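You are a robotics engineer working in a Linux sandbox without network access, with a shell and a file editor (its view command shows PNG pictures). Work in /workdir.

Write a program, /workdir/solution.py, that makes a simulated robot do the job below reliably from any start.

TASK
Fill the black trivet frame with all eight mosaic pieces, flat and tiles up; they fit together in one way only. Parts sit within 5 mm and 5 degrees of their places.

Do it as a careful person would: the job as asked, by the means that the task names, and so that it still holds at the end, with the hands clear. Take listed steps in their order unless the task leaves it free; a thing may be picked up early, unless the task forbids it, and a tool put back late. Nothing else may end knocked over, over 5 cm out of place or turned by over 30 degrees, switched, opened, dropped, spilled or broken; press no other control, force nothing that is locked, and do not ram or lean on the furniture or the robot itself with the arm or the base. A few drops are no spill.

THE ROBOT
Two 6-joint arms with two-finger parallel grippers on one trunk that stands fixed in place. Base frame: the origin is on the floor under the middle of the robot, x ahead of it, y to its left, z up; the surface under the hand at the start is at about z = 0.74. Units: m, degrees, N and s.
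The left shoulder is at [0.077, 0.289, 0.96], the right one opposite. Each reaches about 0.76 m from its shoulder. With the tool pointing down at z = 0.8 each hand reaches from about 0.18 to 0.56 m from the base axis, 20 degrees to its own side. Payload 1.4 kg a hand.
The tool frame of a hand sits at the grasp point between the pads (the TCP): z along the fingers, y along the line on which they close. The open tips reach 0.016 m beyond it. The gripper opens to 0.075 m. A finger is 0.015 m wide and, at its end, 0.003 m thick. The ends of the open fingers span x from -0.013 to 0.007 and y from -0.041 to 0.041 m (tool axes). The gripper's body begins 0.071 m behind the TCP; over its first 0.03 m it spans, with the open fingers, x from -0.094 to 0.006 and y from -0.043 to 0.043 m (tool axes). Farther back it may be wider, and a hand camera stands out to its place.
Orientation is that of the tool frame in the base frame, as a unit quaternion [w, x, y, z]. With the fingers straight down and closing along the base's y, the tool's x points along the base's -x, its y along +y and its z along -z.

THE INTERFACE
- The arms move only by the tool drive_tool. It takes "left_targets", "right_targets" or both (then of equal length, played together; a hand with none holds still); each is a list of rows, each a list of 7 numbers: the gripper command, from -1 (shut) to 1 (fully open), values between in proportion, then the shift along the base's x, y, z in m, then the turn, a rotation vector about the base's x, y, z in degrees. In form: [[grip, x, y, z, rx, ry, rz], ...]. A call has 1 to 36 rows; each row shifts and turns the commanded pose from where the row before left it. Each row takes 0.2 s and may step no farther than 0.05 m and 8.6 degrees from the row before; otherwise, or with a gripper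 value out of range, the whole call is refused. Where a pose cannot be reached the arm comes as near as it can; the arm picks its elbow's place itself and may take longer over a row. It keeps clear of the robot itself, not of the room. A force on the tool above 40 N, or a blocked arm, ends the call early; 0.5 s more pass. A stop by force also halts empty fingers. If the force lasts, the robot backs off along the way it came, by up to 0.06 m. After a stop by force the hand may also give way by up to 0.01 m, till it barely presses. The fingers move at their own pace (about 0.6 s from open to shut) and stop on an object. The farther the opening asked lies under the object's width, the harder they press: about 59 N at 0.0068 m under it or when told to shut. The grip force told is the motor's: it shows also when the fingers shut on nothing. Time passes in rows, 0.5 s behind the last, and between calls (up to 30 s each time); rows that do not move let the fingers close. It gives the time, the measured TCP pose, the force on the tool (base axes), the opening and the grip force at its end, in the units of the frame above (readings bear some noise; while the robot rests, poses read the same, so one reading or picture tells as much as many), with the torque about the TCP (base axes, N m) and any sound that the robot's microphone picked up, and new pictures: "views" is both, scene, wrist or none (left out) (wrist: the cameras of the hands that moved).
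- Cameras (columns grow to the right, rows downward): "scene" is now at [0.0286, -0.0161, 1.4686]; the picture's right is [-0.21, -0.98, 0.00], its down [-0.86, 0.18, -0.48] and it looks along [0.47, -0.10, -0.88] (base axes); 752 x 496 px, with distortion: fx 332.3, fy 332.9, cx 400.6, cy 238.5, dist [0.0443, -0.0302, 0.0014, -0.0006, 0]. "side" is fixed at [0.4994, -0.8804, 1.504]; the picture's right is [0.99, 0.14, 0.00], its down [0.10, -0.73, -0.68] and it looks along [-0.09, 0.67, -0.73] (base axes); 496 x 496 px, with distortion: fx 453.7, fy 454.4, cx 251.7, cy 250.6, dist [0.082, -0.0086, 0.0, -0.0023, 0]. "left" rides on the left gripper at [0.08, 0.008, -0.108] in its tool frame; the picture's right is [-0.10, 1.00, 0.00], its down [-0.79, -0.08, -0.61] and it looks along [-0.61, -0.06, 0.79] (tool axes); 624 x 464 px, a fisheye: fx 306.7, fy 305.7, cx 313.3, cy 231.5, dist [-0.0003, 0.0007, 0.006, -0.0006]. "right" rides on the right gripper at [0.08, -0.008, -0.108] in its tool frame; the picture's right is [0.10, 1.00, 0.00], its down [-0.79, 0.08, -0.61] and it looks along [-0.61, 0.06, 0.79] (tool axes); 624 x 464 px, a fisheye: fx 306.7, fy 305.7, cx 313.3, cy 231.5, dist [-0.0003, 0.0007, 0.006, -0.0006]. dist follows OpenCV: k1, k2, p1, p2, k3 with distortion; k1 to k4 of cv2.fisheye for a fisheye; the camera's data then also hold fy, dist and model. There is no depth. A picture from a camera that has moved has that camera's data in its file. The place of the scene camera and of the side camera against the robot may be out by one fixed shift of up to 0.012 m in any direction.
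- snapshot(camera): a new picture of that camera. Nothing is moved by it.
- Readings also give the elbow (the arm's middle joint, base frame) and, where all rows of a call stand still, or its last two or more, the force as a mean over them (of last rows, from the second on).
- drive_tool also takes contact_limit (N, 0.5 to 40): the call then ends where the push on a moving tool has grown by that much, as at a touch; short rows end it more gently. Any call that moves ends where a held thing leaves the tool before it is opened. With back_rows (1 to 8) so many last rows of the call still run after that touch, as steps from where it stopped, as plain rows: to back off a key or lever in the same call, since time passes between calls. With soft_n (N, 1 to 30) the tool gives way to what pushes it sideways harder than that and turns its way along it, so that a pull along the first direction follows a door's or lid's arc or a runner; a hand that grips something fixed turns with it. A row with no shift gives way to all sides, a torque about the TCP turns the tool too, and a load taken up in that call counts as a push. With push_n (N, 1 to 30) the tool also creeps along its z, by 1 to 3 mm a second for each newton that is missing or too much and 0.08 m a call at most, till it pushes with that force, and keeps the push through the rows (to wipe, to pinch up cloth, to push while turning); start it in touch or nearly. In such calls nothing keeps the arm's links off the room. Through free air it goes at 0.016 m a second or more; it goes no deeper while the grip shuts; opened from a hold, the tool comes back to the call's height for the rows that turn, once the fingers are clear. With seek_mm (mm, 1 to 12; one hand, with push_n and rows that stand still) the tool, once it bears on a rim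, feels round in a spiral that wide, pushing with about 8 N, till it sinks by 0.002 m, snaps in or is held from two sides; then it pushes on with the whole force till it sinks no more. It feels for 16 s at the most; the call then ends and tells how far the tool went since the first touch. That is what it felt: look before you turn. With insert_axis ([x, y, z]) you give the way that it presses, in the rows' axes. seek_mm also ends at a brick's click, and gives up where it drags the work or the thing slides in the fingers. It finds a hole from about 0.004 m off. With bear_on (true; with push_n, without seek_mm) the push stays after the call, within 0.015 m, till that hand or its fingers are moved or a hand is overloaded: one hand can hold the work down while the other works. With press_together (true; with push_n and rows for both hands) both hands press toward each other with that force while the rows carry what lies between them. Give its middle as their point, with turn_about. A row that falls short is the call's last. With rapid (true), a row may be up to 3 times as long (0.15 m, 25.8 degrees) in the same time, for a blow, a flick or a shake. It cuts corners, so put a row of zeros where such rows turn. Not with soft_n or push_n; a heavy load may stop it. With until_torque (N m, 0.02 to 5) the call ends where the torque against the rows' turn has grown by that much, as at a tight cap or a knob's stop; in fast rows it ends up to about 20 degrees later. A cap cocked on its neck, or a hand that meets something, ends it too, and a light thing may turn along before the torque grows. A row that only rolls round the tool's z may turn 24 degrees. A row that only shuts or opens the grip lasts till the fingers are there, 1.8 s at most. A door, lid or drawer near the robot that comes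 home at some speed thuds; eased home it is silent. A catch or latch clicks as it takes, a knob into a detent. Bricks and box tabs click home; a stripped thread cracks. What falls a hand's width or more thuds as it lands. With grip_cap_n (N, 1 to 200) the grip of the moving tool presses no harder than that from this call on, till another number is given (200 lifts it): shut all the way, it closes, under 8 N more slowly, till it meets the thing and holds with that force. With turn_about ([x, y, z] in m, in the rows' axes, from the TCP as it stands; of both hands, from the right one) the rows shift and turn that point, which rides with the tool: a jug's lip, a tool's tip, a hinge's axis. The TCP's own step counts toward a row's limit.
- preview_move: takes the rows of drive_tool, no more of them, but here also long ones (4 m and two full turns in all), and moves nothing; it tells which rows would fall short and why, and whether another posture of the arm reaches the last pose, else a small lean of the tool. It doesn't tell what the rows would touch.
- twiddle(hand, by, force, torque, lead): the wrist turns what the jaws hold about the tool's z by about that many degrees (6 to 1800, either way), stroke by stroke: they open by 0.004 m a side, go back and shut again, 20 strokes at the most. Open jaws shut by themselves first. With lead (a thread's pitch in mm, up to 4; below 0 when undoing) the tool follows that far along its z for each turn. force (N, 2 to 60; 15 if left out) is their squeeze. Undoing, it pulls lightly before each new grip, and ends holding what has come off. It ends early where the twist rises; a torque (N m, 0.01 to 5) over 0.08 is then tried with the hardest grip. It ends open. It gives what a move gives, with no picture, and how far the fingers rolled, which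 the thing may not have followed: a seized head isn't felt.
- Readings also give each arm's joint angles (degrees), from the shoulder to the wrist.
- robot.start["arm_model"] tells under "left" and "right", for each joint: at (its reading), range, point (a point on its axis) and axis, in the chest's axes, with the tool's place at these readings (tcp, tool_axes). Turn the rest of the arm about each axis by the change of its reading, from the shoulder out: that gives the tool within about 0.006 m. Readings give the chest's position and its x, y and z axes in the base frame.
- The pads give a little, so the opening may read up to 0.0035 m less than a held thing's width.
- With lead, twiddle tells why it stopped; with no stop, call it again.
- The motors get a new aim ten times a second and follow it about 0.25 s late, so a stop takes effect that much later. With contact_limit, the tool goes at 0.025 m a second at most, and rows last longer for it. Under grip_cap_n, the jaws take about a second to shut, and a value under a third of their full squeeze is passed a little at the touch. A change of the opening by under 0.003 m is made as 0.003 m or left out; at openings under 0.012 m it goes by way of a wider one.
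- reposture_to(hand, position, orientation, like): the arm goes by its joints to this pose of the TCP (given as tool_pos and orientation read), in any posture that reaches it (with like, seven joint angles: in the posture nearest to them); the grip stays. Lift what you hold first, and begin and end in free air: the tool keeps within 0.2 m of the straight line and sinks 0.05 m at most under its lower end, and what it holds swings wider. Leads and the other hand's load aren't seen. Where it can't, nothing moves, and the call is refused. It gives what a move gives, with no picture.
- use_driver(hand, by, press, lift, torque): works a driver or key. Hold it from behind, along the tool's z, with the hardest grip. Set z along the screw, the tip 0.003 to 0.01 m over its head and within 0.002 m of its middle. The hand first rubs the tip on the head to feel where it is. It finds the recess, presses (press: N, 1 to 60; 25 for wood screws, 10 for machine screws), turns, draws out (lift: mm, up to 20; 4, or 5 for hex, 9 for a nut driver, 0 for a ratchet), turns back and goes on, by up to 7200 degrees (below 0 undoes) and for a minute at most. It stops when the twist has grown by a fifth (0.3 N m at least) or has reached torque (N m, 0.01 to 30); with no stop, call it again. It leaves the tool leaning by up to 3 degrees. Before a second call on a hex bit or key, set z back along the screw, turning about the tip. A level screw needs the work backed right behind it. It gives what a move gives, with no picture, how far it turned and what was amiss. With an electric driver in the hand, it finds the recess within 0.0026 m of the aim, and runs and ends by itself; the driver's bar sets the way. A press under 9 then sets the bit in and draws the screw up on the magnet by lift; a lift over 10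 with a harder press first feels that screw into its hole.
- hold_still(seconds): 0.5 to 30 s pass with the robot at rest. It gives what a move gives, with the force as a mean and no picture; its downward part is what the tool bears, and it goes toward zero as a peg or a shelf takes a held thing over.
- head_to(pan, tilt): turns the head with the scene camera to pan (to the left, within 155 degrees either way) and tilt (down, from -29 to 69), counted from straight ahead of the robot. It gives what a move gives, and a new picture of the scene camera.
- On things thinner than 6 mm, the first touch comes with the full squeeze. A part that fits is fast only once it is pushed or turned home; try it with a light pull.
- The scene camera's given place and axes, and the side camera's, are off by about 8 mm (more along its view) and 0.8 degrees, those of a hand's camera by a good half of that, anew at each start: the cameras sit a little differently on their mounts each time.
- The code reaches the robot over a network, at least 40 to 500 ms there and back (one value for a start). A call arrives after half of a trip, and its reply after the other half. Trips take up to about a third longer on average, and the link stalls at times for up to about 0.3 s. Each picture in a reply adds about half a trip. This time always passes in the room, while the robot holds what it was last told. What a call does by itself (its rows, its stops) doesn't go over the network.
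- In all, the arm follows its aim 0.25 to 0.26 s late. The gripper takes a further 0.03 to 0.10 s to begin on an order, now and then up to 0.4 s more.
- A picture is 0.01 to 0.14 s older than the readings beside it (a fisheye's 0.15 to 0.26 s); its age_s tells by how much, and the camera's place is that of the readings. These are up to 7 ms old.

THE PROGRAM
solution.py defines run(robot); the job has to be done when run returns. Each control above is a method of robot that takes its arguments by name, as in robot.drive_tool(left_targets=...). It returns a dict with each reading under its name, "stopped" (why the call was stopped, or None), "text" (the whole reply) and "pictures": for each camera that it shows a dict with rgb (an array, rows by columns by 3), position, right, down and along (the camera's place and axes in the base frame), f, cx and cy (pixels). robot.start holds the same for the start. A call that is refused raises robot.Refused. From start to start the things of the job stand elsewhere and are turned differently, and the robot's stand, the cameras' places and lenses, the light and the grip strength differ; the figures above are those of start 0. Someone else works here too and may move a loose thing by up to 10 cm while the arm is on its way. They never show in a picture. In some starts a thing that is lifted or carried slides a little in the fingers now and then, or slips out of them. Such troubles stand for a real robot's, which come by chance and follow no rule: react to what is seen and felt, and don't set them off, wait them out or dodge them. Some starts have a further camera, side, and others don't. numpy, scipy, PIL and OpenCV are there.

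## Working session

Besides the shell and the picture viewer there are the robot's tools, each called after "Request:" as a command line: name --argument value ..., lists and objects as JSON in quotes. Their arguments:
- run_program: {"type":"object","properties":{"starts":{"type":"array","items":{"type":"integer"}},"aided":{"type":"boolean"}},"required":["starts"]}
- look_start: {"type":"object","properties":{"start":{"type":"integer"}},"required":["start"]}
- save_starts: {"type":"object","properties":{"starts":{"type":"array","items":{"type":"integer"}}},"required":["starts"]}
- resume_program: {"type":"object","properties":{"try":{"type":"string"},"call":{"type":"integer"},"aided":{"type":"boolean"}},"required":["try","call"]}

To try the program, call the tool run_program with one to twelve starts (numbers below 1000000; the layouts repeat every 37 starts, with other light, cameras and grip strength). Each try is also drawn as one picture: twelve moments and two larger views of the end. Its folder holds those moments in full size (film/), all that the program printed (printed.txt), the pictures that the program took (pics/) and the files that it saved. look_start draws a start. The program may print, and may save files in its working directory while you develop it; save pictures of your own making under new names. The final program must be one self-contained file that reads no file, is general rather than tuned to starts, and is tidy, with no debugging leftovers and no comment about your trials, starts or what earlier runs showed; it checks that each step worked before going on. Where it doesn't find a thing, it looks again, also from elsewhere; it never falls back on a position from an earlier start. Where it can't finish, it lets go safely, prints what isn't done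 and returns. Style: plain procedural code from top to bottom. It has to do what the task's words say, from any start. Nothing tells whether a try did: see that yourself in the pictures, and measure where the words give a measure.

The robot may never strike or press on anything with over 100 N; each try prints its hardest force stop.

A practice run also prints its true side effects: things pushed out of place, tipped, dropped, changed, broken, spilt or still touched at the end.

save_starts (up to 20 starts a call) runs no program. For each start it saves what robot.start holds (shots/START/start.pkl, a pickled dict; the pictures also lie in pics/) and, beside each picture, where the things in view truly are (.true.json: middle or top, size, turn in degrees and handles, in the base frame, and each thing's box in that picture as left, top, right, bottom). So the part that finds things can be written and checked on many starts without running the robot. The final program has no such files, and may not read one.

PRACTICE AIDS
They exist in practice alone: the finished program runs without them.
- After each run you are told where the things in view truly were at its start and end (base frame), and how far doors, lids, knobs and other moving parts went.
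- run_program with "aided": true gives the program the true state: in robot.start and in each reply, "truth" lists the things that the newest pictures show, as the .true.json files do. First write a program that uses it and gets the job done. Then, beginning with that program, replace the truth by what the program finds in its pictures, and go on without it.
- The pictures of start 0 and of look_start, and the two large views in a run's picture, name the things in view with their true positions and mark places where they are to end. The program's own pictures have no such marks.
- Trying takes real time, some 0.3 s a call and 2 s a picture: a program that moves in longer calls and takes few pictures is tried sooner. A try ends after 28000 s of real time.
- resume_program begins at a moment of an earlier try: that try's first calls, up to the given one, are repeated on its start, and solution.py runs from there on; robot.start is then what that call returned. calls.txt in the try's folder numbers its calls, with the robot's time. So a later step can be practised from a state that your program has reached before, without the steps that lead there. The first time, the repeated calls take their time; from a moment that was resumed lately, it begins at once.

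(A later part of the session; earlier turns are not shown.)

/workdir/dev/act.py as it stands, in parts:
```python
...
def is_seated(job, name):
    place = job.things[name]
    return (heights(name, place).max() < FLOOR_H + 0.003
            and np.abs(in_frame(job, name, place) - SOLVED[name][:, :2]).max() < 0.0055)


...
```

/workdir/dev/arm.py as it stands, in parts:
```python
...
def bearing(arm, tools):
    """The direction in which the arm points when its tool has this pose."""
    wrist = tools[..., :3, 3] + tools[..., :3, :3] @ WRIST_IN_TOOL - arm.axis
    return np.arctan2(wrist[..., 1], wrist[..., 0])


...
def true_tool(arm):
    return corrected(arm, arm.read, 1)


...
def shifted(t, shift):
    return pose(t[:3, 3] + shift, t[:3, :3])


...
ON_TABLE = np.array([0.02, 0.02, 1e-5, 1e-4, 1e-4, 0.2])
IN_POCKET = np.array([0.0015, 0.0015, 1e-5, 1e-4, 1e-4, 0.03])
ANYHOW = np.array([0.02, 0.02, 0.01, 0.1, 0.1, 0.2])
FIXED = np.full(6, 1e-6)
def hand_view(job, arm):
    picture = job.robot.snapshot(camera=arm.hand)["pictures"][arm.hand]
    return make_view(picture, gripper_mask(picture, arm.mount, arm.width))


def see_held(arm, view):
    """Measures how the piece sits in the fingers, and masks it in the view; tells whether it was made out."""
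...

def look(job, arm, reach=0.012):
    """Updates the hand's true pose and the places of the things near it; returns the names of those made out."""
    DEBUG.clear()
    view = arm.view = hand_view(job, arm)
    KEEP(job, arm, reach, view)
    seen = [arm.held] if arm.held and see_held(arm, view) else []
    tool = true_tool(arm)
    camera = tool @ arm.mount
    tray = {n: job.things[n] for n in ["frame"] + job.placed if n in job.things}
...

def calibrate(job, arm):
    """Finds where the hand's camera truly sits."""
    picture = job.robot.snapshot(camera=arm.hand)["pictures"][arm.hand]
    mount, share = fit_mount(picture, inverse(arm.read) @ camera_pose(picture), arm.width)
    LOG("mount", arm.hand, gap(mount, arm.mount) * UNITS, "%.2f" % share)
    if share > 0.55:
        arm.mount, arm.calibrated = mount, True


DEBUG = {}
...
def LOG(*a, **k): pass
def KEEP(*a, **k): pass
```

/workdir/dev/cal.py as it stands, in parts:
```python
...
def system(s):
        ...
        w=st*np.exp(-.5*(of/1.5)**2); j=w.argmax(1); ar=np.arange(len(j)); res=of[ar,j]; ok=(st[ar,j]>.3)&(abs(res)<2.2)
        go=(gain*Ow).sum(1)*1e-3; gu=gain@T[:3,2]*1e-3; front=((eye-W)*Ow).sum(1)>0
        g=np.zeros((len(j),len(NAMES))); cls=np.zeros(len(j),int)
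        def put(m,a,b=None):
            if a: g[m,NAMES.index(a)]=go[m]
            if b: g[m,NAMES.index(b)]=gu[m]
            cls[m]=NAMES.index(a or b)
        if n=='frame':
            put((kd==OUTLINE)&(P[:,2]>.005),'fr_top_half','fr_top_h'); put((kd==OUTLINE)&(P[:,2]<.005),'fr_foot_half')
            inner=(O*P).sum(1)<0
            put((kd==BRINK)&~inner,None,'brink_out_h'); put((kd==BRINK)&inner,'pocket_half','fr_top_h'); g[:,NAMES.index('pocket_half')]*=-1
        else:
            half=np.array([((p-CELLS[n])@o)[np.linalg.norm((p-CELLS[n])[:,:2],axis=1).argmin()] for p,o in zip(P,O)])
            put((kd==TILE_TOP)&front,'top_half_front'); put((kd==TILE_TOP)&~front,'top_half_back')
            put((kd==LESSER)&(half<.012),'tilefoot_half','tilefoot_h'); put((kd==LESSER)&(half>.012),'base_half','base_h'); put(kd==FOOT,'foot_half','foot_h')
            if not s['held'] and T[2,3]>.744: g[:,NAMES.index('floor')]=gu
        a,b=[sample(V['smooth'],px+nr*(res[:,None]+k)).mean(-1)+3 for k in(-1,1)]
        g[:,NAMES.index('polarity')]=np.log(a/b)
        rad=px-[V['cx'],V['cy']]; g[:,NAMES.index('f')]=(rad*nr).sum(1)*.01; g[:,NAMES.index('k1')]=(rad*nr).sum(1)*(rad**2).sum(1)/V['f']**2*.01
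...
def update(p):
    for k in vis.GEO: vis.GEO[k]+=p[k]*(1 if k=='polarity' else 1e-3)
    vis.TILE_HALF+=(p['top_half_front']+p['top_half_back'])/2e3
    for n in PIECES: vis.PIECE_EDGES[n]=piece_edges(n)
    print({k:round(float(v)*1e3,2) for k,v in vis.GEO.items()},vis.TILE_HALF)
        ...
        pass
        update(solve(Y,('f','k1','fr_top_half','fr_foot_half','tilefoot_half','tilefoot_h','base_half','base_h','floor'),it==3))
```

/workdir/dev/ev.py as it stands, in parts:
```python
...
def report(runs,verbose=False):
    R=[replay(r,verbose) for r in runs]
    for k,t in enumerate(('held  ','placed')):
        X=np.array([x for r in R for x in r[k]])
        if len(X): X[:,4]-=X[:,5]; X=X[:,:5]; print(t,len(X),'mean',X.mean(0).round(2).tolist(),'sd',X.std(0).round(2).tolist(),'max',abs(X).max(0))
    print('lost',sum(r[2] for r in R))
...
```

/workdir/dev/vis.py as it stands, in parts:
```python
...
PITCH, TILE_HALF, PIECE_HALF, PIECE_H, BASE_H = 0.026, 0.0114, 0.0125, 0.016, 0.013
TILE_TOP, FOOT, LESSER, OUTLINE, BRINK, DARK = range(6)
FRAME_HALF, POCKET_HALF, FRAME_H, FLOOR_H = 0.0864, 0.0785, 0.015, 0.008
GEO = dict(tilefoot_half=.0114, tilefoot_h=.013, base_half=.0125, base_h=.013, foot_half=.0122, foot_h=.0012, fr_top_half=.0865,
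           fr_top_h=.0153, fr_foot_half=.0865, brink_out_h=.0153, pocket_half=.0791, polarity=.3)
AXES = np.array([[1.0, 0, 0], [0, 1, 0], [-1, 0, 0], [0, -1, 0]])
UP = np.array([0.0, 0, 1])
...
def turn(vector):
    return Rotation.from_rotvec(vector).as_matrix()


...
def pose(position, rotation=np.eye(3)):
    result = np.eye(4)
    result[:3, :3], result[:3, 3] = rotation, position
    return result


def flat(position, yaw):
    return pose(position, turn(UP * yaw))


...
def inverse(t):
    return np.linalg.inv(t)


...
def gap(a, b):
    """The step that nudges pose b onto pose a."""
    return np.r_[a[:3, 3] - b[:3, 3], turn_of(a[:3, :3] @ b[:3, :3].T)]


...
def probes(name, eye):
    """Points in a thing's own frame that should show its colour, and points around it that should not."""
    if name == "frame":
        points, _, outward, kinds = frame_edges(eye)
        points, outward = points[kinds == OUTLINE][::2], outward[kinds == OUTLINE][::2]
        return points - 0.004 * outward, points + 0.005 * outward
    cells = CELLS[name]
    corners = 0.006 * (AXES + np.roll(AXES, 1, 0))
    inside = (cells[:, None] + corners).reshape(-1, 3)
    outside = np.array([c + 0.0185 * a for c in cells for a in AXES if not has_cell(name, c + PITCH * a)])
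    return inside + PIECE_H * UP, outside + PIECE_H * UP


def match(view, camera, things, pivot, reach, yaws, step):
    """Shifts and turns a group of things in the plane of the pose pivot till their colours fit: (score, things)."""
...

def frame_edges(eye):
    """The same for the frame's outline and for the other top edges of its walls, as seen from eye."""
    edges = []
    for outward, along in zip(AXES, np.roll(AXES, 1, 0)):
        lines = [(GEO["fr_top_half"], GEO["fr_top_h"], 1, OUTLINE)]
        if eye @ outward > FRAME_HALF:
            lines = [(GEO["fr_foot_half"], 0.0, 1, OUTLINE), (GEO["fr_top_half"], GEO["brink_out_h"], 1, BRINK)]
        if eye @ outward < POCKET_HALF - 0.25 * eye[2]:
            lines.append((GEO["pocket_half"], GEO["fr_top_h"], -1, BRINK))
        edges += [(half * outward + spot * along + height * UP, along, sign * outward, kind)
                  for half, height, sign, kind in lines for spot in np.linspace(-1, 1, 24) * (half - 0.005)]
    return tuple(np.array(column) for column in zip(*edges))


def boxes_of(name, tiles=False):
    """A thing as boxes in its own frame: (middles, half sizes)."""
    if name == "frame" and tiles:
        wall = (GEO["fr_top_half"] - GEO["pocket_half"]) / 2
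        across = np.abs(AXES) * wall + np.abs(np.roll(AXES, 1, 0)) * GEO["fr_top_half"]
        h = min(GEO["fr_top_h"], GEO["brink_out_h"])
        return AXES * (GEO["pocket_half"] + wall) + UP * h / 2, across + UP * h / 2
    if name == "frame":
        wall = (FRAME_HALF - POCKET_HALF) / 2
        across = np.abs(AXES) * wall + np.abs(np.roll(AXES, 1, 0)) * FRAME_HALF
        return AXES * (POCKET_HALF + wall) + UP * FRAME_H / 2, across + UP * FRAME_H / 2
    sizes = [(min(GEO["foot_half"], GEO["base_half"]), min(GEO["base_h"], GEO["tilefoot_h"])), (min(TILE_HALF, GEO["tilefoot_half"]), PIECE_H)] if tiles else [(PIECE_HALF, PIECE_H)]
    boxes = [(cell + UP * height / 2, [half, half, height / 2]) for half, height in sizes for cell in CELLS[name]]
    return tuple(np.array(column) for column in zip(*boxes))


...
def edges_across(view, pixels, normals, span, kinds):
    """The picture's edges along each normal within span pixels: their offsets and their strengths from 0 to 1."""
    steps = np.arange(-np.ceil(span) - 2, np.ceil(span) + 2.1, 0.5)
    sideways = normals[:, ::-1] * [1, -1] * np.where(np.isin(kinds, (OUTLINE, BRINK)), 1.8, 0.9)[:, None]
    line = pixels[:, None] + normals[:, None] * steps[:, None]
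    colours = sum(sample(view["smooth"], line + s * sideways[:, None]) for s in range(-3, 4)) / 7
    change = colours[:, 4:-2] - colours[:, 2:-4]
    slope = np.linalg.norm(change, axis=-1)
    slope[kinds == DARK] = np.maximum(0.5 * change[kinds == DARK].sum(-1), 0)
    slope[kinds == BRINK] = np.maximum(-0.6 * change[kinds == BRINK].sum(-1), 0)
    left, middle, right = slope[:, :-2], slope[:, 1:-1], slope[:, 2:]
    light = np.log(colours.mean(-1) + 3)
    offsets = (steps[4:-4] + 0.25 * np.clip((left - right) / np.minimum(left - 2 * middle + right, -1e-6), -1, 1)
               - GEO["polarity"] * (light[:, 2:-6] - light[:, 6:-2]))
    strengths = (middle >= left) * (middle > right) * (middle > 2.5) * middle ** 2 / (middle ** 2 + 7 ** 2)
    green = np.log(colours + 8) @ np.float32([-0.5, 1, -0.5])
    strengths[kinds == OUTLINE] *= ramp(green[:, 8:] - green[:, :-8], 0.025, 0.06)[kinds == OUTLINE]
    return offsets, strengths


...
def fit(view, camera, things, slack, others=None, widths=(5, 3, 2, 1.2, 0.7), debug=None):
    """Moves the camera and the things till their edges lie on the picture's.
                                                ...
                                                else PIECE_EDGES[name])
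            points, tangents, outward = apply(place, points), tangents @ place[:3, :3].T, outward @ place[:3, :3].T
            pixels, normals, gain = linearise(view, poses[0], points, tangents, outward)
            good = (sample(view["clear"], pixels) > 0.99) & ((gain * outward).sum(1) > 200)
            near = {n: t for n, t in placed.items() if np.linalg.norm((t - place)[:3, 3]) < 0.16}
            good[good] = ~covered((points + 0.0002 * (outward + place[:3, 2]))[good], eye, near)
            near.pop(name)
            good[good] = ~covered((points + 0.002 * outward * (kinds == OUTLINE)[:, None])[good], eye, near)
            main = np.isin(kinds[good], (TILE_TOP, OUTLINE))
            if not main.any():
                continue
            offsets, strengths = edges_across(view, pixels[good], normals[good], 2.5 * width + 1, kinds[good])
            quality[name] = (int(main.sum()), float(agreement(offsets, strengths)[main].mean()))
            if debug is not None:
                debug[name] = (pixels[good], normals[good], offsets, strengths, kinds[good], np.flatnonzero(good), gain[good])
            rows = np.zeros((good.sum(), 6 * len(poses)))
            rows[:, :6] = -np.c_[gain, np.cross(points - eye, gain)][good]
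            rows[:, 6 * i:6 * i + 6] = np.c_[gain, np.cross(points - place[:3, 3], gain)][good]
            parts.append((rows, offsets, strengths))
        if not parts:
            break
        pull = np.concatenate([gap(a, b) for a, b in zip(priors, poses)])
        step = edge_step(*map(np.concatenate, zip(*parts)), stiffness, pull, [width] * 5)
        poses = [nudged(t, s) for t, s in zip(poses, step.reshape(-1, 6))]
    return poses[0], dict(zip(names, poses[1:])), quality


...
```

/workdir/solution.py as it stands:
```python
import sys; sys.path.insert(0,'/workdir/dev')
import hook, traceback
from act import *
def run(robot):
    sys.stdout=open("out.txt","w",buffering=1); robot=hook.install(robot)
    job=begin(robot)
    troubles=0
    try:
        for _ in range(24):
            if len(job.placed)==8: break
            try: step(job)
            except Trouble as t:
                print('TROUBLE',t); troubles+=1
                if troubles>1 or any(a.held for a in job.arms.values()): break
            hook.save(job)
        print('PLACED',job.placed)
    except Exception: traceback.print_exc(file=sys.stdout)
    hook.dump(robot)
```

View /tmp/m.jpg

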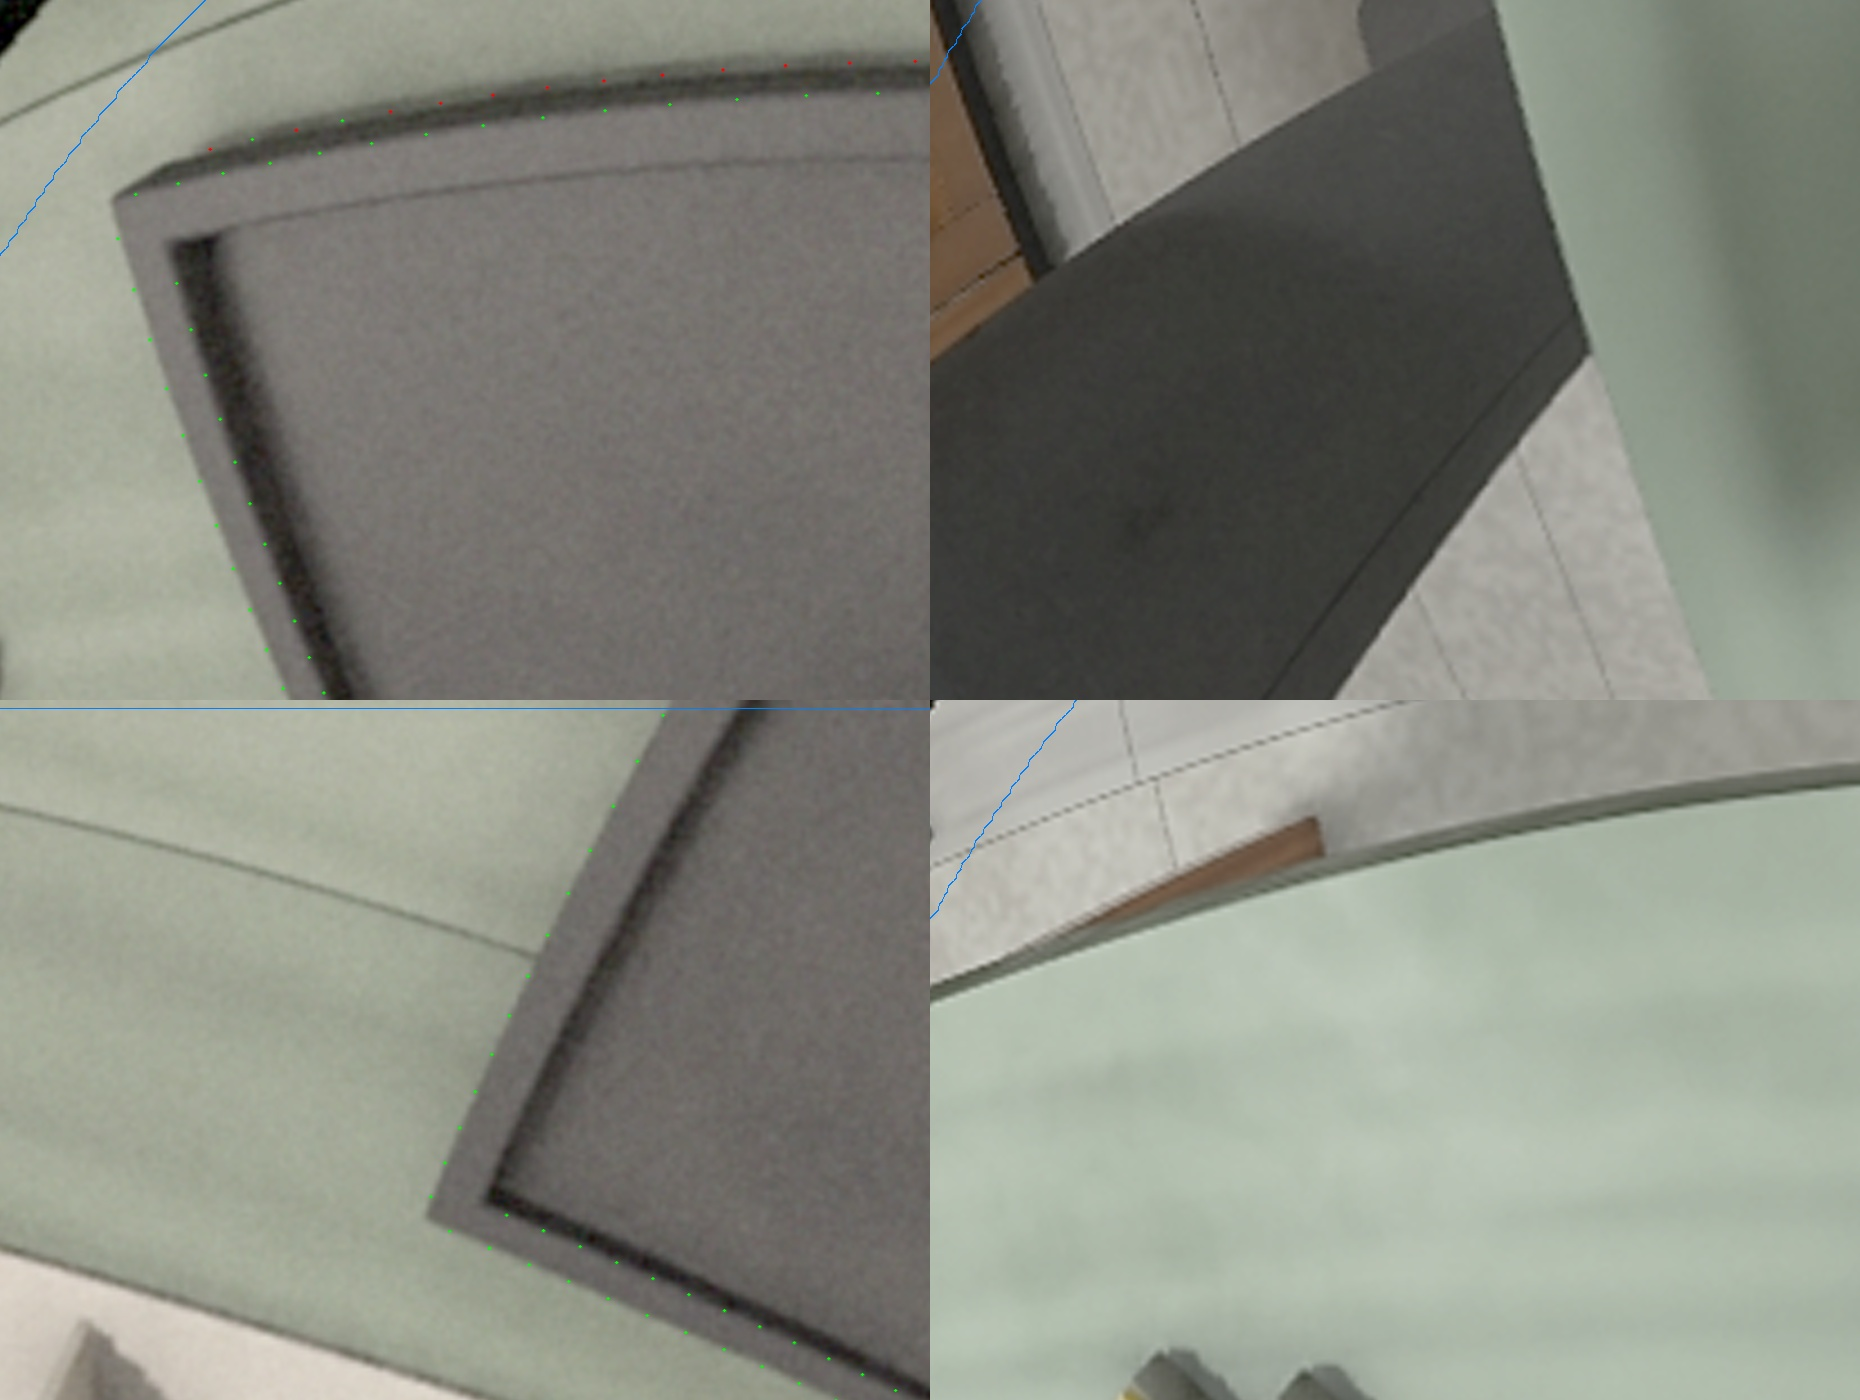

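```bash
cd /workdir/dev; python - <<'E'
v=open('vis.py').read()
v=v.replace("TILE_TOP, FOOT, LESSER, OUTLINE, BRINK, DARK = range(6)","TILE_TOP, OUTLINE, BRINK, INNER, FOOT, LESSER, DARK = range(7)")
old=v[v.index("def frame_edges"):v.index("def boxes_of")]
new='''def frame_edges(eye):
    """The same for those top edges of the frame's walls that stand out as seen from eye."""
    edges = []
    for outward, along in zip(AXES, np.roll(AXES, 1, 0)):
        beyond = eye @ outward - FRAME_HALF
        lines = [(FRAME_HALF, 1, OUTLINE)] if beyond < 0 else [(FRAME_HALF, 1, BRINK)] if beyond > 0.08 * eye[2] else []
        if beyond < -0.3 * eye[2]:
            lines.append((GEO["pocket_half"], -1, INNER))
        edges += [(half * outward + spot * along + GEO["fr_top_h"] * UP, along, sign * outward, kind)
                  for half, sign, kind in lines for spot in np.linspace(-1, 1, 24) * (half - 0.005)]
    return tuple(np.array(column) for column in zip(*edges))


'''
v=v.replace(old,new)
v=v.replace('''        points, _, outward, kinds = frame_edges(eye)
        points, outward = points[kinds == OUTLINE][::2], outward[kinds == OUTLINE][::2]
        return points - 0.004 * outward, points + 0.005 * outward
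''','''        rim = [(FRAME_HALF * a + spot * b, a) for a, b in zip(AXES, np.roll(AXES, 1, 0))
               for spot in np.linspace(-0.08, 0.08, 12)]
        return (np.array([p - 0.004 * a + FRAME_H * UP for p, a in rim]),
                np.array([p + 0.005 * a + FRAME_H * UP * (eye @ a < FRAME_HALF) for p, a in rim]))
''')
v=v.replace("np.isin(kinds, (OUTLINE, BRINK)), 1.8","np.isin(kinds, (OUTLINE, BRINK, INNER)), 1.8")
v=v.replace("    slope[kinds == BRINK] = np.maximum(-0.6 * change[kinds == BRINK].sum(-1), 0)\n","    walls = np.isin(kinds, (BRINK, INNER))\n    slope[walls] = np.maximum(-0.6 * change[walls].sum(-1), 0)\n")
v=v.replace("main = np.isin(kinds[good], (TILE_TOP, OUTLINE))","main = kinds[good] <= BRINK")
v=v.replace('h = min(GEO["fr_top_h"], GEO["brink_out_h"])','h = GEO["fr_top_h"]')
v=v.replace("            parts.append((rows, offsets, strengths))","            parts.append((rows, offsets, strengths * np.where((kinds[good] == LESSER) & (width < 1.5), TUNE[\"lesser\"], 1)[:, None]))")
v=v.replace("AXES = np.array","TUNE = dict(lesser=1.0)\nAXES = np.array",1)
v=v.replace("FRAME_HALF, POCKET_HALF, FRAME_H, FLOOR_H = 0.0864,","FRAME_HALF, POCKET_HALF, FRAME_H, FLOOR_H = 0.0865,")
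open('vis.py','w').write(v)
c=open('cal.py').read()
c=c.replace("""            put((kd==OUTLINE)&(P[:,2]>.005),'fr_top_half','fr_top_h'); put((kd==OUTLINE)&(P[:,2]<.005),'fr_foot_half')
            inner=(O*P).sum(1)<0
            put((kd==BRINK)&~inner,None,'brink_out_h'); put((kd==BRINK)&inner,'pocket_half','fr_top_h');""","""            put(kd==OUTLINE,'fr_top_half','fr_top_h'); put(kd==BRINK,'fr_foot_half','fr_top_h'); put(kd==INNER,'pocket_half','fr_top_h');""")
c=c.replace("('f','k1','fr_top_half','fr_foot_half',","('f','k1','fr_top_half',")
open('cal.py','w').write(c)
a=open('arm.py').read()
old=a[a.index("def look(job"):a.index("def calibrate")]
new='''def settle(job, arm, camera, things, doubt):
    """Fits the camera and these things to the hand's view, leaving out those that do not fit: (worth, camera, places)."""
    tray = ["frame"] + job.placed
    for _ in range(2):
        slack = {n: IN_POCKET if n in tray else ANYHOW if n in job.askew else ON_TABLE for n in things}
        slack["frame"], slack["camera"] = FIXED, np.maximum(doubt, ON_TABLE * ("frame" in things))
        others = {n: t for n, t in job.things.items() if n not in things and n != arm.held}
        marks = {}
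        fitted, places, quality = fit(arm.view, camera, things, slack, others, debug=marks)
        counts, shares = np.array([quality[n] for n in things if n in tray] + [(0, 0)]).T
        whole = counts.sum() >= 20 and counts @ shares > 0.7 * counts.sum()
        good = [n for n, (count, share) in quality.items() if (whole if n in tray else count >= 15 and share > 0.7)]
        if len(good) == len(things):
            break
        things = {n: things[n] for n in good}
    return sum(quality[n][0] * (quality[n][1] - 0.5) for n in good), fitted, {n: places[n] for n in good}, quality, marks


def look(job, arm, reach=0.012):
    """Updates the hand's true pose and the places of the things near it; returns the names of those made out."""
    DEBUG.clear()
    view = arm.view = hand_view(job, arm)
    KEEP(job, arm, reach, view)
    seen = [arm.held] if arm.held and see_held(arm, view) else []
    moved = gap(arm.read, arm.sighted)
    moved = min(1.0, np.linalg.norm(moved[:3]) / 0.3 + np.linalg.norm(moved[3:]) / 2)
    doubt = FIXED + [0, 0, 0.001 + 0.008 * moved, 0.004 + 0.03 * moved, 0.004 + 0.03 * moved, 0]
    yaws = np.radians(np.arange(-9, 10, 3) if reach < 0.03 else np.arange(-16, 17, 4))
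    tray = [n for n in ["frame"] + job.placed if n in job.things]
    things = {}
    for group in [tray] + [[n] for n in job.things if n not in tray and n != arm.held]:
        camera, guess = true_tool(arm) @ arm.mount, {n: job.things[n] for n in group}
        if np.linalg.norm(gap(guess[group[0]], arm.read)[:2]) > (0.3 if group is tray else 0.22):
            continue
        options = [(camera, guess)]
        span = reach if group[0] in job.checked else max(reach, 0.03)
        score, guess = match(view, camera, guess, guess[group[0]], span, yaws, min(max(span / 12, 0.0015), 0.005))
        if group is not tray:
            things.update(guess if score > 0.35 else {})
            continue
        if score > 0.25:
            slack = {"frame": FIXED, "camera": np.maximum(doubt, ON_TABLE)}
            inside = {n: t for n, t in guess.items() if n != "frame"}
            options += [(camera, guess), (fit(view, camera, {"frame": guess["frame"]}, slack, inside, (12, 8, 5))[0], guess)]
        _, camera, found, *_ = max((settle(job, arm, *option, doubt) for option in options), key=lambda fitted: fitted[0])
        if found:
            update_map(job, arm, camera, found)
            things = {n: job.things[n] for n in found}
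    _, camera, found, quality, marks = settle(job, arm, true_tool(arm) @ arm.mount, things, doubt)
    DEBUG.update(marks)
    LOG("look", " ".join("%s %d/%.2f" % (n, *quality[n]) for n in found), view=view)
    if found:
        update_map(job, arm, camera, found)
    return seen + list(found)


def update_map(job, arm, camera, found):
    """Enters what a picture showed: the map is laid so that the hand stands where it is read."""
    tool = camera @ inverse(arm.mount)
    swing = np.median([gap(job.things[n], t)[5] for n, t in found.items()])
    swing = np.clip(swing + gap(tool, arm.read)[5], -0.1, 0.1) - gap(tool, arm.read)[5]
    laid = flat(arm.read[:3, 3] * [1, 1, 0], swing) @ pose(-tool[:3, 3] * [1, 1, 0])
    found = {n: laid @ t for n, t in found.items()}
    arm.error = (gap(laid @ tool, arm.read).reshape(2, 3) @ turn(UP * bearing(arm, arm.read))).ravel()
    arm.sighted = arm.read
    anchors = [n for n in found if n in job.checked]
    shift = np.median([gap(found[n], job.things[n])[:3] for n in anchors or found], 0) * [1, 1, 0]
    shift *= np.linalg.norm(shift) < (0.025 if anchors else 0.06)
    job.things = {n: found.get(n, shifted(t, shift)) for n, t in job.things.items()}
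    job.ground_origin = job.ground_origin + shift[:2]
    job.checked |= set(found)


'''
a=a.replace(old,new)
open('arm.py','w').write(a)
E
time python ev.py 012; for l in 0.3 0.0; do python -c "
import vis,ev; vis.TUNE['lesser']=$l; ev.report(['012'])"; done
```

```text
held   52 mean [-0.32, -0.11, 0.58, 0.1, -0.03] sd [0.78, 0.4, 0.68, 0.37, 0.69] max [2.5 1.1 3.  0.9 1.9]
placed 27 mean [-0.36, -0.21, 0.09, 0.16, 0.0] sd [0.57, 0.32, 0.13, 0.28, 0.0] max [1.1 0.9 0.4 0.6 0. ]
lost 0
held   52 mean [-0.38, -0.09, 0.63, 0.1, 0.11] sd [0.8, 0.39, 0.69, 0.35, 0.56] max [2.2 1.  3.3 0.7 1.7]
placed 27 mean [-0.35, -0.21, 0.09, 0.18, 0.0] sd [0.58, 0.31, 0.13, 0.27, 0.0] max [1.2 0.9 0.4 0.6 0. ]
lost 0
held   52 mean [-0.42, -0.03, 0.65, 0.1, 0.24] sd [0.84, 0.38, 0.64, 0.41, 0.5] max [2.5 0.9 3.  0.8 1.4]
placed 27 mean [-0.33, -0.21, 0.09, 0.25, 0.0] sd [0.6, 0.3, 0.13, 0.28, 0.0] max [1.1 0.9 0.4 0.7 0. ]
lost 0
real	0m24.466s
user	0m23.824s
sys	0m0.343s
```

```bash
cd /workdir/dev; sed -i 's/TUNE = dict(lesser=1.0)/TUNE = dict(lesser=0.3)/' vis.py; sed -i 's/max() < 0.0055)/max() < 0.008)/' act.py
```

```text
(no output)
```

Request:
run_program --starts '[0,11,13]' --aided true

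```text
start 0: the program ran to its end; ended at 398 s after 230 calls; force stops 0; side effects: none; picture: runs/013_start0/film.png
truly, at the start (base frame, m): trivet frame middle [0.391, -0.188, 0.747], turned 169.0 degrees; mosaic piece middle [0.431, -0.568, 0.748], turned 58.0 degrees; mosaic piece middle [0.456, 0.129, 0.748], turned 4.0 degrees; mosaic piece middle [0.449, -0.356, 0.748], turned 7.0 degrees; mosaic piece middle [0.551, -0.19, 0.748], turned -172.0 degrees; mosaic piece middle [0.56, -0.389, 0.748], turned 147.0 degrees; mosaic piece middle [0.321, 0.059, 0.748], turned 177.0 degrees; mosaic piece middle [0.599, -0.555, 0.748], turned 101.0 degrees; mosaic piece middle [0.355, 0.244, 0.748], turned -103.0 degrees
truly, at the end (base frame, m): trivet frame middle [0.391, -0.188, 0.747], turned 169.0 degrees; mosaic piece middle [0.362, -0.209, 0.756], turned 169.0 degrees; mosaic piece middle [0.444, -0.185, 0.756], turned 170.0 degrees; mosaic piece middle [0.419, -0.246, 0.756], turned 170.0 degrees; mosaic piece middle [0.386, -0.148, 0.756], turned 169.0 degrees; mosaic piece middle [0.348, -0.14, 0.756], turned 169.0 degrees; mosaic piece middle [0.436, -0.158, 0.756], turned 170.0 degrees; mosaic piece middle [0.401, -0.203, 0.756], turned 169.0 degrees; mosaic piece middle [0.346, -0.218, 0.756], turned 170.0 degrees; leaflet middle [0.721, -0.19, 0.873], turned 90.0 degrees
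truly, parts that move: gift carton back top flap turns from 90 (shut) to 0 (open) degrees: 0 at the start, 0 to 0 on the way, 0 at the end; gift carton front top flap turns from 90 (shut) to 0 (open) degrees: 0 at the start, 0 to 0 on the way, 0 at the end; gift carton left top flap turns from 90 (shut) to 0 (open) degrees: 0 at the start, 0 to 0 on the way, 0 at the end

start 11: the program ran to its end; ended at 311 s after 184 calls; force stops 0; side effects: none; picture: runs/013_start11/film.png
truly, at the start (base frame, m): trivet frame middle [0.51, -0.229, 0.747], turned -177.0 degrees; mosaic piece middle [0.457, -0.445, 0.748], turned 167.0 degrees; mosaic piece middle [0.626, 0.126, 0.748], turned 87.0 degrees; mosaic piece middle [0.369, -0.312, 0.748], turned 78.0 degrees; mosaic piece middle [0.521, 0.023, 0.748], turned -39.0 degrees; mosaic piece middle [0.576, -0.424, 0.748], turned -150.0 degrees; mosaic piece middle [0.464, 0.15, 0.748], turned 136.0 degrees; mosaic piece middle [0.519, -0.611, 0.748], turned -9.0 degrees; mosaic piece middle [0.335, -0.179, 0.748], turned -39.0 degrees; leaflet middle [0.771, -0.24, 0.873], turned 90.0 degrees
truly, at the end (base frame, m): trivet frame middle [0.51, -0.229, 0.747], turned -177.0 degrees; mosaic piece middle [0.457, -0.445, 0.748], turned 167.0 degrees; mosaic piece middle [0.563, -0.214, 0.756], turned -177.0 degrees; mosaic piece middle [0.369, -0.312, 0.748], turned 78.0 degrees; mosaic piece middle [0.497, -0.195, 0.756], turned -176.0 degrees; mosaic piece middle [0.458, -0.197, 0.756], turned -178.0 degrees; mosaic piece middle [0.548, -0.19, 0.756], turned -176.0 degrees; mosaic piece middle [0.525, -0.246, 0.756], turned -177.0 degrees; mosaic piece middle [0.335, -0.179,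 0.748], turned -39.0 degrees; leaflet middle [0.771, -0.24, 0.873], turned 90.0 degrees

start 13: the program ran to its end; ended at 241 s after 128 calls; force stops 0; side effects: none; picture: runs/013_start13/film.png
truly, at the start (base frame, m): trivet frame middle [0.448, -0.035, 0.747], turned -87.0 degrees; mosaic piece middle [0.426, -0.233, 0.748], turned 175.0 degrees; mosaic piece middle [0.545, 0.292, 0.748], turned 68.0 degrees; mosaic piece middle [0.322, -0.394, 0.748], turned 170.0 degrees; mosaic piece middle [0.338, 0.149, 0.748], turned 135.0 degrees; mosaic piece middle [0.546, -0.176, 0.748], turned -108.0 degrees; mosaic piece middle [0.377, 0.322, 0.748], turned 97.0 degrees; mosaic piece middle [0.559, -0.367, 0.748], turned 33.0 degrees; mosaic piece middle [0.525, 0.15, 0.748], turned -170.0 degrees
truly, at the end (base frame, m): trivet frame middle [0.448, -0.035, 0.747], turned -87.0 degrees; mosaic piece middle [0.426, -0.233, 0.748], turned 175.0 degrees; mosaic piece middle [0.398, -0.049, 0.756], turned 3.0 degrees; mosaic piece middle [0.322, -0.394, 0.748], turned 170.0 degrees; mosaic piece middle [0.463, -0.072, 0.756], turned 3.0 degrees; mosaic piece middle [0.501, -0.069, 0.756], turned 3.0 degrees; mosaic piece middle [0.412, -0.076, 0.756], turned 3.0 degrees; mosaic piece middle [0.435, -0.02, 0.756], turned 1.0 degrees; mosaic piece middle [0.525, 0.15, 0.748], turned -170.0 degrees; leaflet middle [0.721, -0.04, 0.873], turned 90.0 degrees
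truly, parts that move: gift carton left top flap turns from 90 (shut) to 0 (open) degrees: 0 at the start, 0 to 0 on the way, 0 at the end
```

```bash
cd /workdir; for s in 0 11 13; do echo "== $s"; grep -v "look\|held\|survey\|pick miss\|at grasp" runs/013_start$s/out.txt | cut -c1-160 | grep -v "plan\|askew\|saved" | tail -n 62; done
```

```text
== 0
[1] mount left [-0.2  2.2 -2.7  0.5 -0.1 -0.3] 0.94
[2] mount right [ 5.  -1.6 -6.4  0.2 -0.1 -0.1] 0.93
[8] quarter [16.  16.7 15.6 16.5]
[23]   set down [ 0.  -0.2 -0.2 -0.2]
[38]   enter 0 free 1000.0 of 1000.0 off [ 1.3 -0.8 38.5  0.6 -0.3  0. ] levels [38.1 38.2 38.5 38.8]
[40]   enter 1 free 1000.0 of 1000.0 off [ 1.8 -1.  19.8  0.5 -0.3  0.1] levels [19.5 19.6 19.8 20.1]
[40]   home 0 rim -1.0 off 3.8 depth 11.5 levels [19.5 19.6 19.8 20.1]
[42]   home 1 rim 2.5 off 2.2 depth 9.2 levels [17.3 17.2 17.2 17.2]
[44]   home 2 rim 2.1 off 1.9 depth 2.7 levels [10.7 10.7 10.8 10.9]
[46]   home 3 rim 2.4 off 1.9 depth 0.5 levels [8.5 8.5 8.6 8.7]
[49]   seated? white True [-1.8 -1.9  1.1  0.1  0.1  0.2]
[61]   enter 0 free 3.4 of 3.9 off [ 0.5  0.5 40.  -0.  -0.8 -0.5] levels [39.7 39.9 40.  40.  40.4]
[63]   enter 1 free 3.4 of 3.8 off [ 0.6  0.3 19.   0.  -1.  -0.4] levels [18.7 18.9 19.  19.1 19.5]
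[63]   home 0 rim -2.9 off 5.7 depth 4.1 levels [18.7 18.9 19.  19.1 19.5]
[65]   home 1 rim 1.9 off 0.9 depth 3.8 levels [18.5 18.9 18.7 18.6 18.7]
[67]   home 2 rim 2.7 off 1.4 depth 0.7 levels [15.7 16.3 16.  15.8 15.8]
[70]   seated? green True [-2.2 -4.3  1.2 -0.4  0.4  0.5]
[82]   enter 0 free 3.0 of 2.7 off [-2.6 -0.3 38.8  0.4  0.4  0.8] levels [39.  38.8 39.  38.4 38.6]
[84]   enter 1 free 3.6 of 2.6 off [-3.  -0.7 19.8  0.5  0.7  0.4] levels [20.1 19.8 20.  19.3 19.4]
[84]   home 0 rim 7.4 off 9.0 depth 11.3 levels [20.1 19.8 20.  19.3 19.4]
[86]   home 1 rim 2.6 off 1.1 depth 11.3 levels [19.5 19.5 19.5 19.3 19.4]
[88]   home 2 rim 3.2 off 1.7 depth 0.7 levels [9.1 8.9 8.8 8.9 8.7]
[91]   seated? teal True [-2.3 -1.8 -0.2 -0.9 -0.  -0.2]
[102]   enter 0 free 5.9 of 3.7 off [-5.3 -1.  36.7 -0.7 -0.3 -1.8] levels [36.6 36.3 37.  36.7 37.2]
[104]   enter 1 free 6.4 of 3.5 off [-6.4 -1.2 20.5 -0.6 -0.5 -2.1] levels [20.2 20.  20.7 20.5 20.9]
[104]   home 0 rim 18.3 off 10.6 depth 4.9 levels [20.2 20.  20.7 20.5 20.9]
[107]   home 1 rim 26.1 off 1.2 depth 2.1 levels [18.1 17.9 18.2 18.  18.1]
[109]   home 2 rim 26.2 off 1.1 depth 0.6 levels [16.8 16.7 16.7 16.6 16.6]
[112]   seated? orange True [-0.2 -1.5  0.3  0.2 -0.4  0.2]
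[123]   enter 0 free -0.1 of 1.0 off [-5.7  2.1 36.8 -0.2 -0.  -0.1] levels [36.8 36.7 36.7 36.9 36.7]
[126]   enter 1 free 0.5 of 1.0 off [-0.2  0.5 30.  -0.2  0.1  0.2] levels [30.  30.  29.9 30.  29.9]
[128]   enter 2 free 0.4 of 0.8 off [ 0.1  0.3 18.5 -0.4  0.2  0.6] levels [18.8 18.6 18.4 18.7 18.3]
[128]   home 0 rim -4.0 off 6.8 depth 4.5 levels [18.8 18.6 18.4 18.7 18.3]
[130]   home 1 rim 1.7 off 1.1 depth 4.3 levels [18.7 18.5 18.4 18.7 18.4]
[132]   home 2 rim 1.4 off 1.7 depth 0.3 levels [14.7 14.5 14.3 14.6 14.3]
[135]   seated? grey True [ 0.  -3.4  1.1 -0.3  0.2 -0.1]
TROUBLE lost sight of yellow
[153]   enter 0 free -4.3 of 3.8 off [ 3.6  7.7 37.4  0.8 -1.5  0.1] levels [36.9 37.3 37.5]
[155]   enter 1 free 1.4 of 3.4 off [ 0.   2.1 29.   0.2  0.1  0.7] levels [28.9 29.  28.9]
[157]   enter 2 free 2.0 of 3.3 off [-0.1  1.4 28.8  0.1  0.2  0.3] levels [28.9 28.9 28.7]
[159]   enter 3 free 2.1 of 3.1 off [-1.2  1.3 19.  -0.3  0.6  0.4] levels [19.2 19.  18.9]
[159]   home 0 rim 22.5 off 4.5 depth 2.7 levels [19.2 19.  18.9]
[162]   home 1 rim 26.4 off 0.6 depth 2.5 levels [18.7 18.6 18.5]
[164]   home 2 rim 26.6 off 0.6 depth 1.1 levels [17.3 17.2 16.9]
[167]   seated? yellow True [ 0.7 -1.1  0.3  0.1 -0.6 -0. ]
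[183]   set down [0.7 1.  1.2 0.7 0.7]
[198]   enter 0 free 3.7 of 3.5 off [ 0.  -0.1 39.6  0.5 -0.4  0.3] levels [39.2 39.5 39.7 39.3 39.5]
[200]   enter 1 free 2.5 of 3.8 off [ 1.9 -0.2 20.7  0.4 -0.2  0.1] levels [20.5 20.6 20.8 20.5 20.5]
[200]   home 0 rim -3.6 off 6.4 depth 6.3 levels [20.5 20.6 20.8 20.5 20.5]
[203]   home 1 rim 1.8 off 1.0 depth 4.6 levels [19.  18.9 18.8 18.9 18.8]
[205]   home 2 rim 2.0 off 0.8 depth 0.9 levels [15.1 15.2 15.2 15.  15. ]
[208]   seated? red True [ 0.9  0.2  0.  -0.7  0.  -0.4]
[219]   enter 0 free 1.5 of 3.4 off [-1.2  2.6 36.5  0.2 -1.  -1.4] levels [36.  36.4 36.9 37.1]
[221]   enter 1 free 2.3 of 3.4 off [ 0.4  1.7 30.9  0.9 -1.3 -0.4] levels [30.2 30.7 31.2 31.7]
[223]   enter 2 free 1.9 of 3.4 off [-1.1  1.5 19.5 -0.5 -0.5 -0.3] levels [19.4 19.6 19.9 19.7]
[223]   home 0 rim -2.7 off 5.5 depth 3.6 levels [19.4 19.6 19.9 19.7]
[227]   home 1 rim 1.3 off 1.5 depth 1.8 levels [17.8 17.9 18.  17.8]
[230]   seated? blue True [-1.   0.8  1.9  3.4 -0.5  0.9]
PLACED ['white', 'green', 'teal', 'orange', 'grey', 'yellow', 'red', 'blue']
== 11
[1] mount left [ 3.4 -1.3 -1.2  0.3 -0.1  0. ] 0.91
[2] mount right [ 7.5 -3.5 -6.8 -0.2  0.1 -0.1] 0.89
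[8] quarter [15.7 18.4 15.3 17.1]
[24]   set down [ 0.3  0.1 -0.1 -0.2]
[40]   enter 0 free 1000.0 of 1000.0 off [-1.6 -3.9 39.1  1.4  0.8  0.3] levels [38.6 38.2 38.9 39.6]
[42]   enter 1 free 1000.0 of 1000.0 off [-0.7 -3.9 20.8  1.3  0.8  0.4] levels [20.4 20.1 20.7 21.3]
[42]   home 0 rim 1.7 off 3.9 depth 12.1 levels [20.4 20.1 20.7 21.3]
[45]   home 1 rim 2.5 off 2.1 depth 9.7 levels [17.8 17.7 17.9 18. ]
[47]   home 2 rim 1.5 off 1.5 depth 4.4 levels [12.4 12.5 12.7 12.9]
[49]   home 3 rim 1.8 off 1.1 depth 0.3 levels [8.3 8.4 8.6 8.8]
[52]   seated? white True [-1.3 -1.7  1.1  0.5  0.7  0.4]
[64]   enter 0 free -0.0 of 3.9 off [ 4.7 -3.  36.9 -0.6 -0.5 -1.3] levels [36.4 37.2 36.9 36.7 36.9]
[68]   enter 1 free 1.7 of 3.9 off [ 0.7 -2.2 29.4 -0.4 -0.1  0.1] levels [29.2 29.6 29.4 29.2 29.2]
[70]   enter 2 free 1.4 of 3.7 off [-1.  -2.3 27.5 -0.6  0.3  0. ] levels [27.4 27.8 27.5 27.2 27.1]
[73]   enter 3 free 2.9 of 3.9 off [-0.6 -1.  28.6 -0.2  0.1  0. ] levels [28.5 28.7 28.6 28.5 28.5]
[75]   enter 4 free 3.0 of 3.9 off [ 1.  -0.9 24.3 -0.2 -0.5  0. ] levels [24.  24.4 24.3 24.2 24.5]
[77]   enter 5 free 3.1 of 3.9 off [ 1.5  0.  19.  -0.3 -0.8 -0.3] levels [18.5 19.2 19.  18.8 19.2]
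[77]   home 0 rim -2.3 off 5.1 depth 2.7 levels [18.5 19.2 19.  18.8 19.2]
[79]   home 1 rim 1.4 off 1.4 depth 3.1 levels [19.5 19.9 19.7 19.6 19.7]
[81]   home 2 rim 1.7 off 1.1 depth 0.9 levels [17.4 17.6 17.5 17.4 17.4]
[84]   seated? green True [-2.4 -2.3  1.  -0.3  0.9  1.2]
TROUBLE teal slipped out of the fingers
[114]   enter 0 free -0.4 of 2.9 off [ 3.9 -2.8 37.7  0.5 -0.9  2.7] levels [37.3 37.7 37.9 38.  38.2]
[116]   enter 1 free 4.0 of 3.1 off [ 0.5 -2.2 31.1  0.2 -0.  -0. ] levels [31.  31.1 31.1 31.  31.1]
[118]   enter 2 free 5.1 of 3.0 off [-0.9 -2.2 19.9 -0.   0.4 -0.4] levels [20.  19.9 19.9 19.7 19.7]
[118]   home 0 rim 6.4 off 7.6 depth 11.7 levels [20.  19.9 19.9 19.7 19.7]
[121]   home 1 rim 2.6 off 0.8 depth 11.5 levels [19.6 19.7 19.9 19.5 19.8]
[123]   home 2 rim 2.4 off 0.4 depth 0.2 levels [8.2 8.4 8.5 8.6 8.6]
[126]   seated? teal True [-1.3 -1.1 -0.1 -1.2  0.  -0.1]
[139]   enter 0 free -2.9 of 3.1 off [-2.8  7.4 40.3  0.   0.3  0.6] levels [40.4 40.4 40.3 40.3 40.1]
[141]   enter 1 free 3.5 of 3.3 off [-0.1  0.9 32.2  0.4  0.4  0.8] levels [32.4 32.6 32.  32.2 31.9]
[143]   enter 2 free 3.7 of 3.5 off [-0.9  0.8 19.1  0.5  0.7  0.9] levels [19.4 19.7 18.9 19.1 18.6]
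[143]   home 0 rim 23.4 off 4.8 depth 10.6 levels [19.4 19.7 18.9 19.1 18.6]
[145]   home 1 rim 25.2 off 1.8 depth 10.1 levels [18.2 18.4 18.1 18.3 18.1]
[147]   home 2 rim 25.9 off 1.1 depth 2.5 levels [10.7 11.  10.5 10.8 10.5]
[149]   home 3 rim 26.5 off 0.5 depth 0.0 levels [8.4 8.5 8.1 8.3 8. ]
[152]   seated? orange True [-0.5 -1.9 -0.1  0.4 -0.1  0. ]
[164]   enter 0 free -4.1 of 1.0 off [ 0.6  5.1 38.7  0.2  0.   0.1] levels [38.6 38.7 38.7 38.6 38.7]
[169]   enter 1 free 0.7 of 0.9 off [-1.8 -0.1 29.3  0.6 -0.3  0.8] levels [28.9 29.2 29.5 29.1 29.7]
[171]   enter 2 free 0.6 of 0.9 off [-0.1 -0.4 19.6  0.2  0.2  0.4] levels [19.6 19.7 19.8 19.5 19.7]
[171]   home 0 rim -4.1 off 6.9 depth 3.8 levels [19.6 19.7 19.8 19.5 19.7]
[175]   home 1 rim 1.9 off 0.9 depth 2.9 levels [18.8 18.9 18.9 18.6 18.7]
[177]   home 2 rim 2.0 off 0.8 depth 0.7 levels [16.7 16.7 16.8 16.4 16.5]
[180]   seated? grey True [ 1.  -4.3  0.5 -0.  -0.  -0.5]
TROUBLE lost sight of yellow
PLACED ['white', 'green', 'teal', 'orange', 'grey']
== 13
[1] mount left [ 2.2  2.8  2.2 -0.3  0.1  0.1] 0.94
[2] mount right [-2.3  0.2 -3.1 -0.2 -0.2 -0.1] 0.93
[8] quarter [16.  16.8 16.1 16.6]
[21]   enter 0 free 1000.0 of 1000.0 off [ 3.  10.  37.1  0.6 -0.9  0.6] levels [37.5 37.1 36.9 36.6]
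[25]   enter 1 free 1000.0 of 1000.0 off [ 0.2 -0.5 30.5  0.1 -0.1 -0.2] levels [30.6 30.5 30.5 30.4]
[27]   enter 2 free 1000.0 of 1000.0 off [-0.2 -0.5 21.4  0.3 -0.1 -0.2] levels [21.6 21.5 21.4 21.3]
[27]   home 0 rim 0.7 off 2.1 depth 13.3 levels [21.6 21.5 21.4 21.3]
[30]   home 1 rim 0.8 off 2.0 depth 9.6 levels [17.6 17.6 17.6 17.6]
[32]   home 2 rim 1.5 off 1.3 depth 9.5 levels [17.6 17.5 17.6 17.7]
[34]   home 3 rim 1.8 off 1.0 depth 1.6 levels [9.6 9.7 9.6 9.6]
[37]   seated? white True [ 0.8 -0.4  0.2  0.1  1.  -0.2]
[48]   enter 0 free -9.0 of 3.6 off [-1.2 12.6 35.1  1.4 -0.4  1.2] levels [34.7 35.7 35.1 34.5 34.3]
[51]   enter 1 free 3.0 of 3.7 off [ 0.6  0.7 29.6  0.4  0.2  0.3] levels [29.3 29.8 29.6 29.4 29.5]
[53]   enter 2 free 1.4 of 3.7 off [-2.   2.1 19.5  0.6  0.7  0. ] levels [18.9 19.8 19.5 19.2 19.6]
[53]   home 0 rim -0.0 off 2.8 depth 4.3 levels [18.9 19.8 19.5 19.2 19.6]
[56]   home 1 rim 1.8 off 1.0 depth 1.8 levels [17.  17.  16.9 16.9 16.8]
[59]   seated? green True [ 0.1  1.2  0.   0.7 -0.5 -0.2]
[72]   enter 0 free 4.1 of 3.2 off [-0.7  4.7 38.9  1.4  0.1  0.6] levels [38.9 38.9 38.2 39.5 38.9]
[74]   enter 1 free 4.2 of 3.3 off [-0.8  4.3 19.   1.5 -0.1 -0. ] levels [19.1 19.  18.4 19.6 19. ]
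[74]   home 0 rim 8.4 off 5.6 depth 1.9 levels [19.1 19.  18.4 19.6 19. ]
[77]   home 1 rim 2.1 off 1.0 depth 0.1 levels [16.9 17.  17.  17.  17. ]
[80]   seated? teal True [ 0.3  3.3  1.4  0.5  0.4 -0.1]
[92]   enter 0 free -1.2 of 3.0 off [-4.   2.  36.1 -0.4 -0.4 -0.8] levels [36.3 36.5 35.9 36.1 35.7]
[94]   enter 1 free 0.7 of 3.2 off [-2.4  0.3 31.4 -0.3  0.2 -0.1] levels [31.3 31.4 31.2 31.4 31.3]
[96]   enter 2 free 1.9 of 3.2 off [-1.2 -0.5 30.7 -0.4  0.2 -0.1] levels [30.6 30.8 30.5 30.7 30.6]
[98]   enter 3 free 2.8 of 3.0 off [-0.1 -0.4 19.  -0.5  0.1 -0.1] levels [18.9 19.1 18.8 19.  18.8]
[98]   home 0 rim 21.3 off 5.7 depth 1.8 levels [18.9 19.1 18.8 19.  18.8]
[100]   home 1 rim 26.0 off 1.0 depth 0.0 levels [17.2 17.1 17.2 17.1 17.1]
[103]   seated? orange True [ 1.5  2.4  0.7  0.5 -0.1 -0.6]
[115]   enter 0 free -3.3 of 1.0 off [-4.2 -4.7 37.6 -1.2  1.3 -0.6] levels [36.8 37.3 37.8 37.4 38.4]
[120]   enter 1 free 0.9 of 1.0 off [ 1.1  0.1 31.6 -0.2  0.6  0.5] levels [31.4 31.5 31.5 31.7 31.8]
[122]   enter 2 free 0.6 of 1.0 off [-0.4 -0.2 20.4 -0.2  1.   0.9] levels [20.2 20.2 20.3 20.6 20.7]
[122]   home 0 rim -5.2 off 8.0 depth 3.4 levels [20.2 20.2 20.3 20.6 20.7]
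[125]   home 1 rim 1.8 off 1.0 depth 0.9 levels [17.8 17.7 17.6 17.5 17.3]
[128]   seated? grey False [-0.7 -1.4  2.7 -1.7 -0.8 -0.7]
TROUBLE no grip on grey
TROUBLE no grip on grey
PLACED ['white', 'green', 'teal', 'orange']
```

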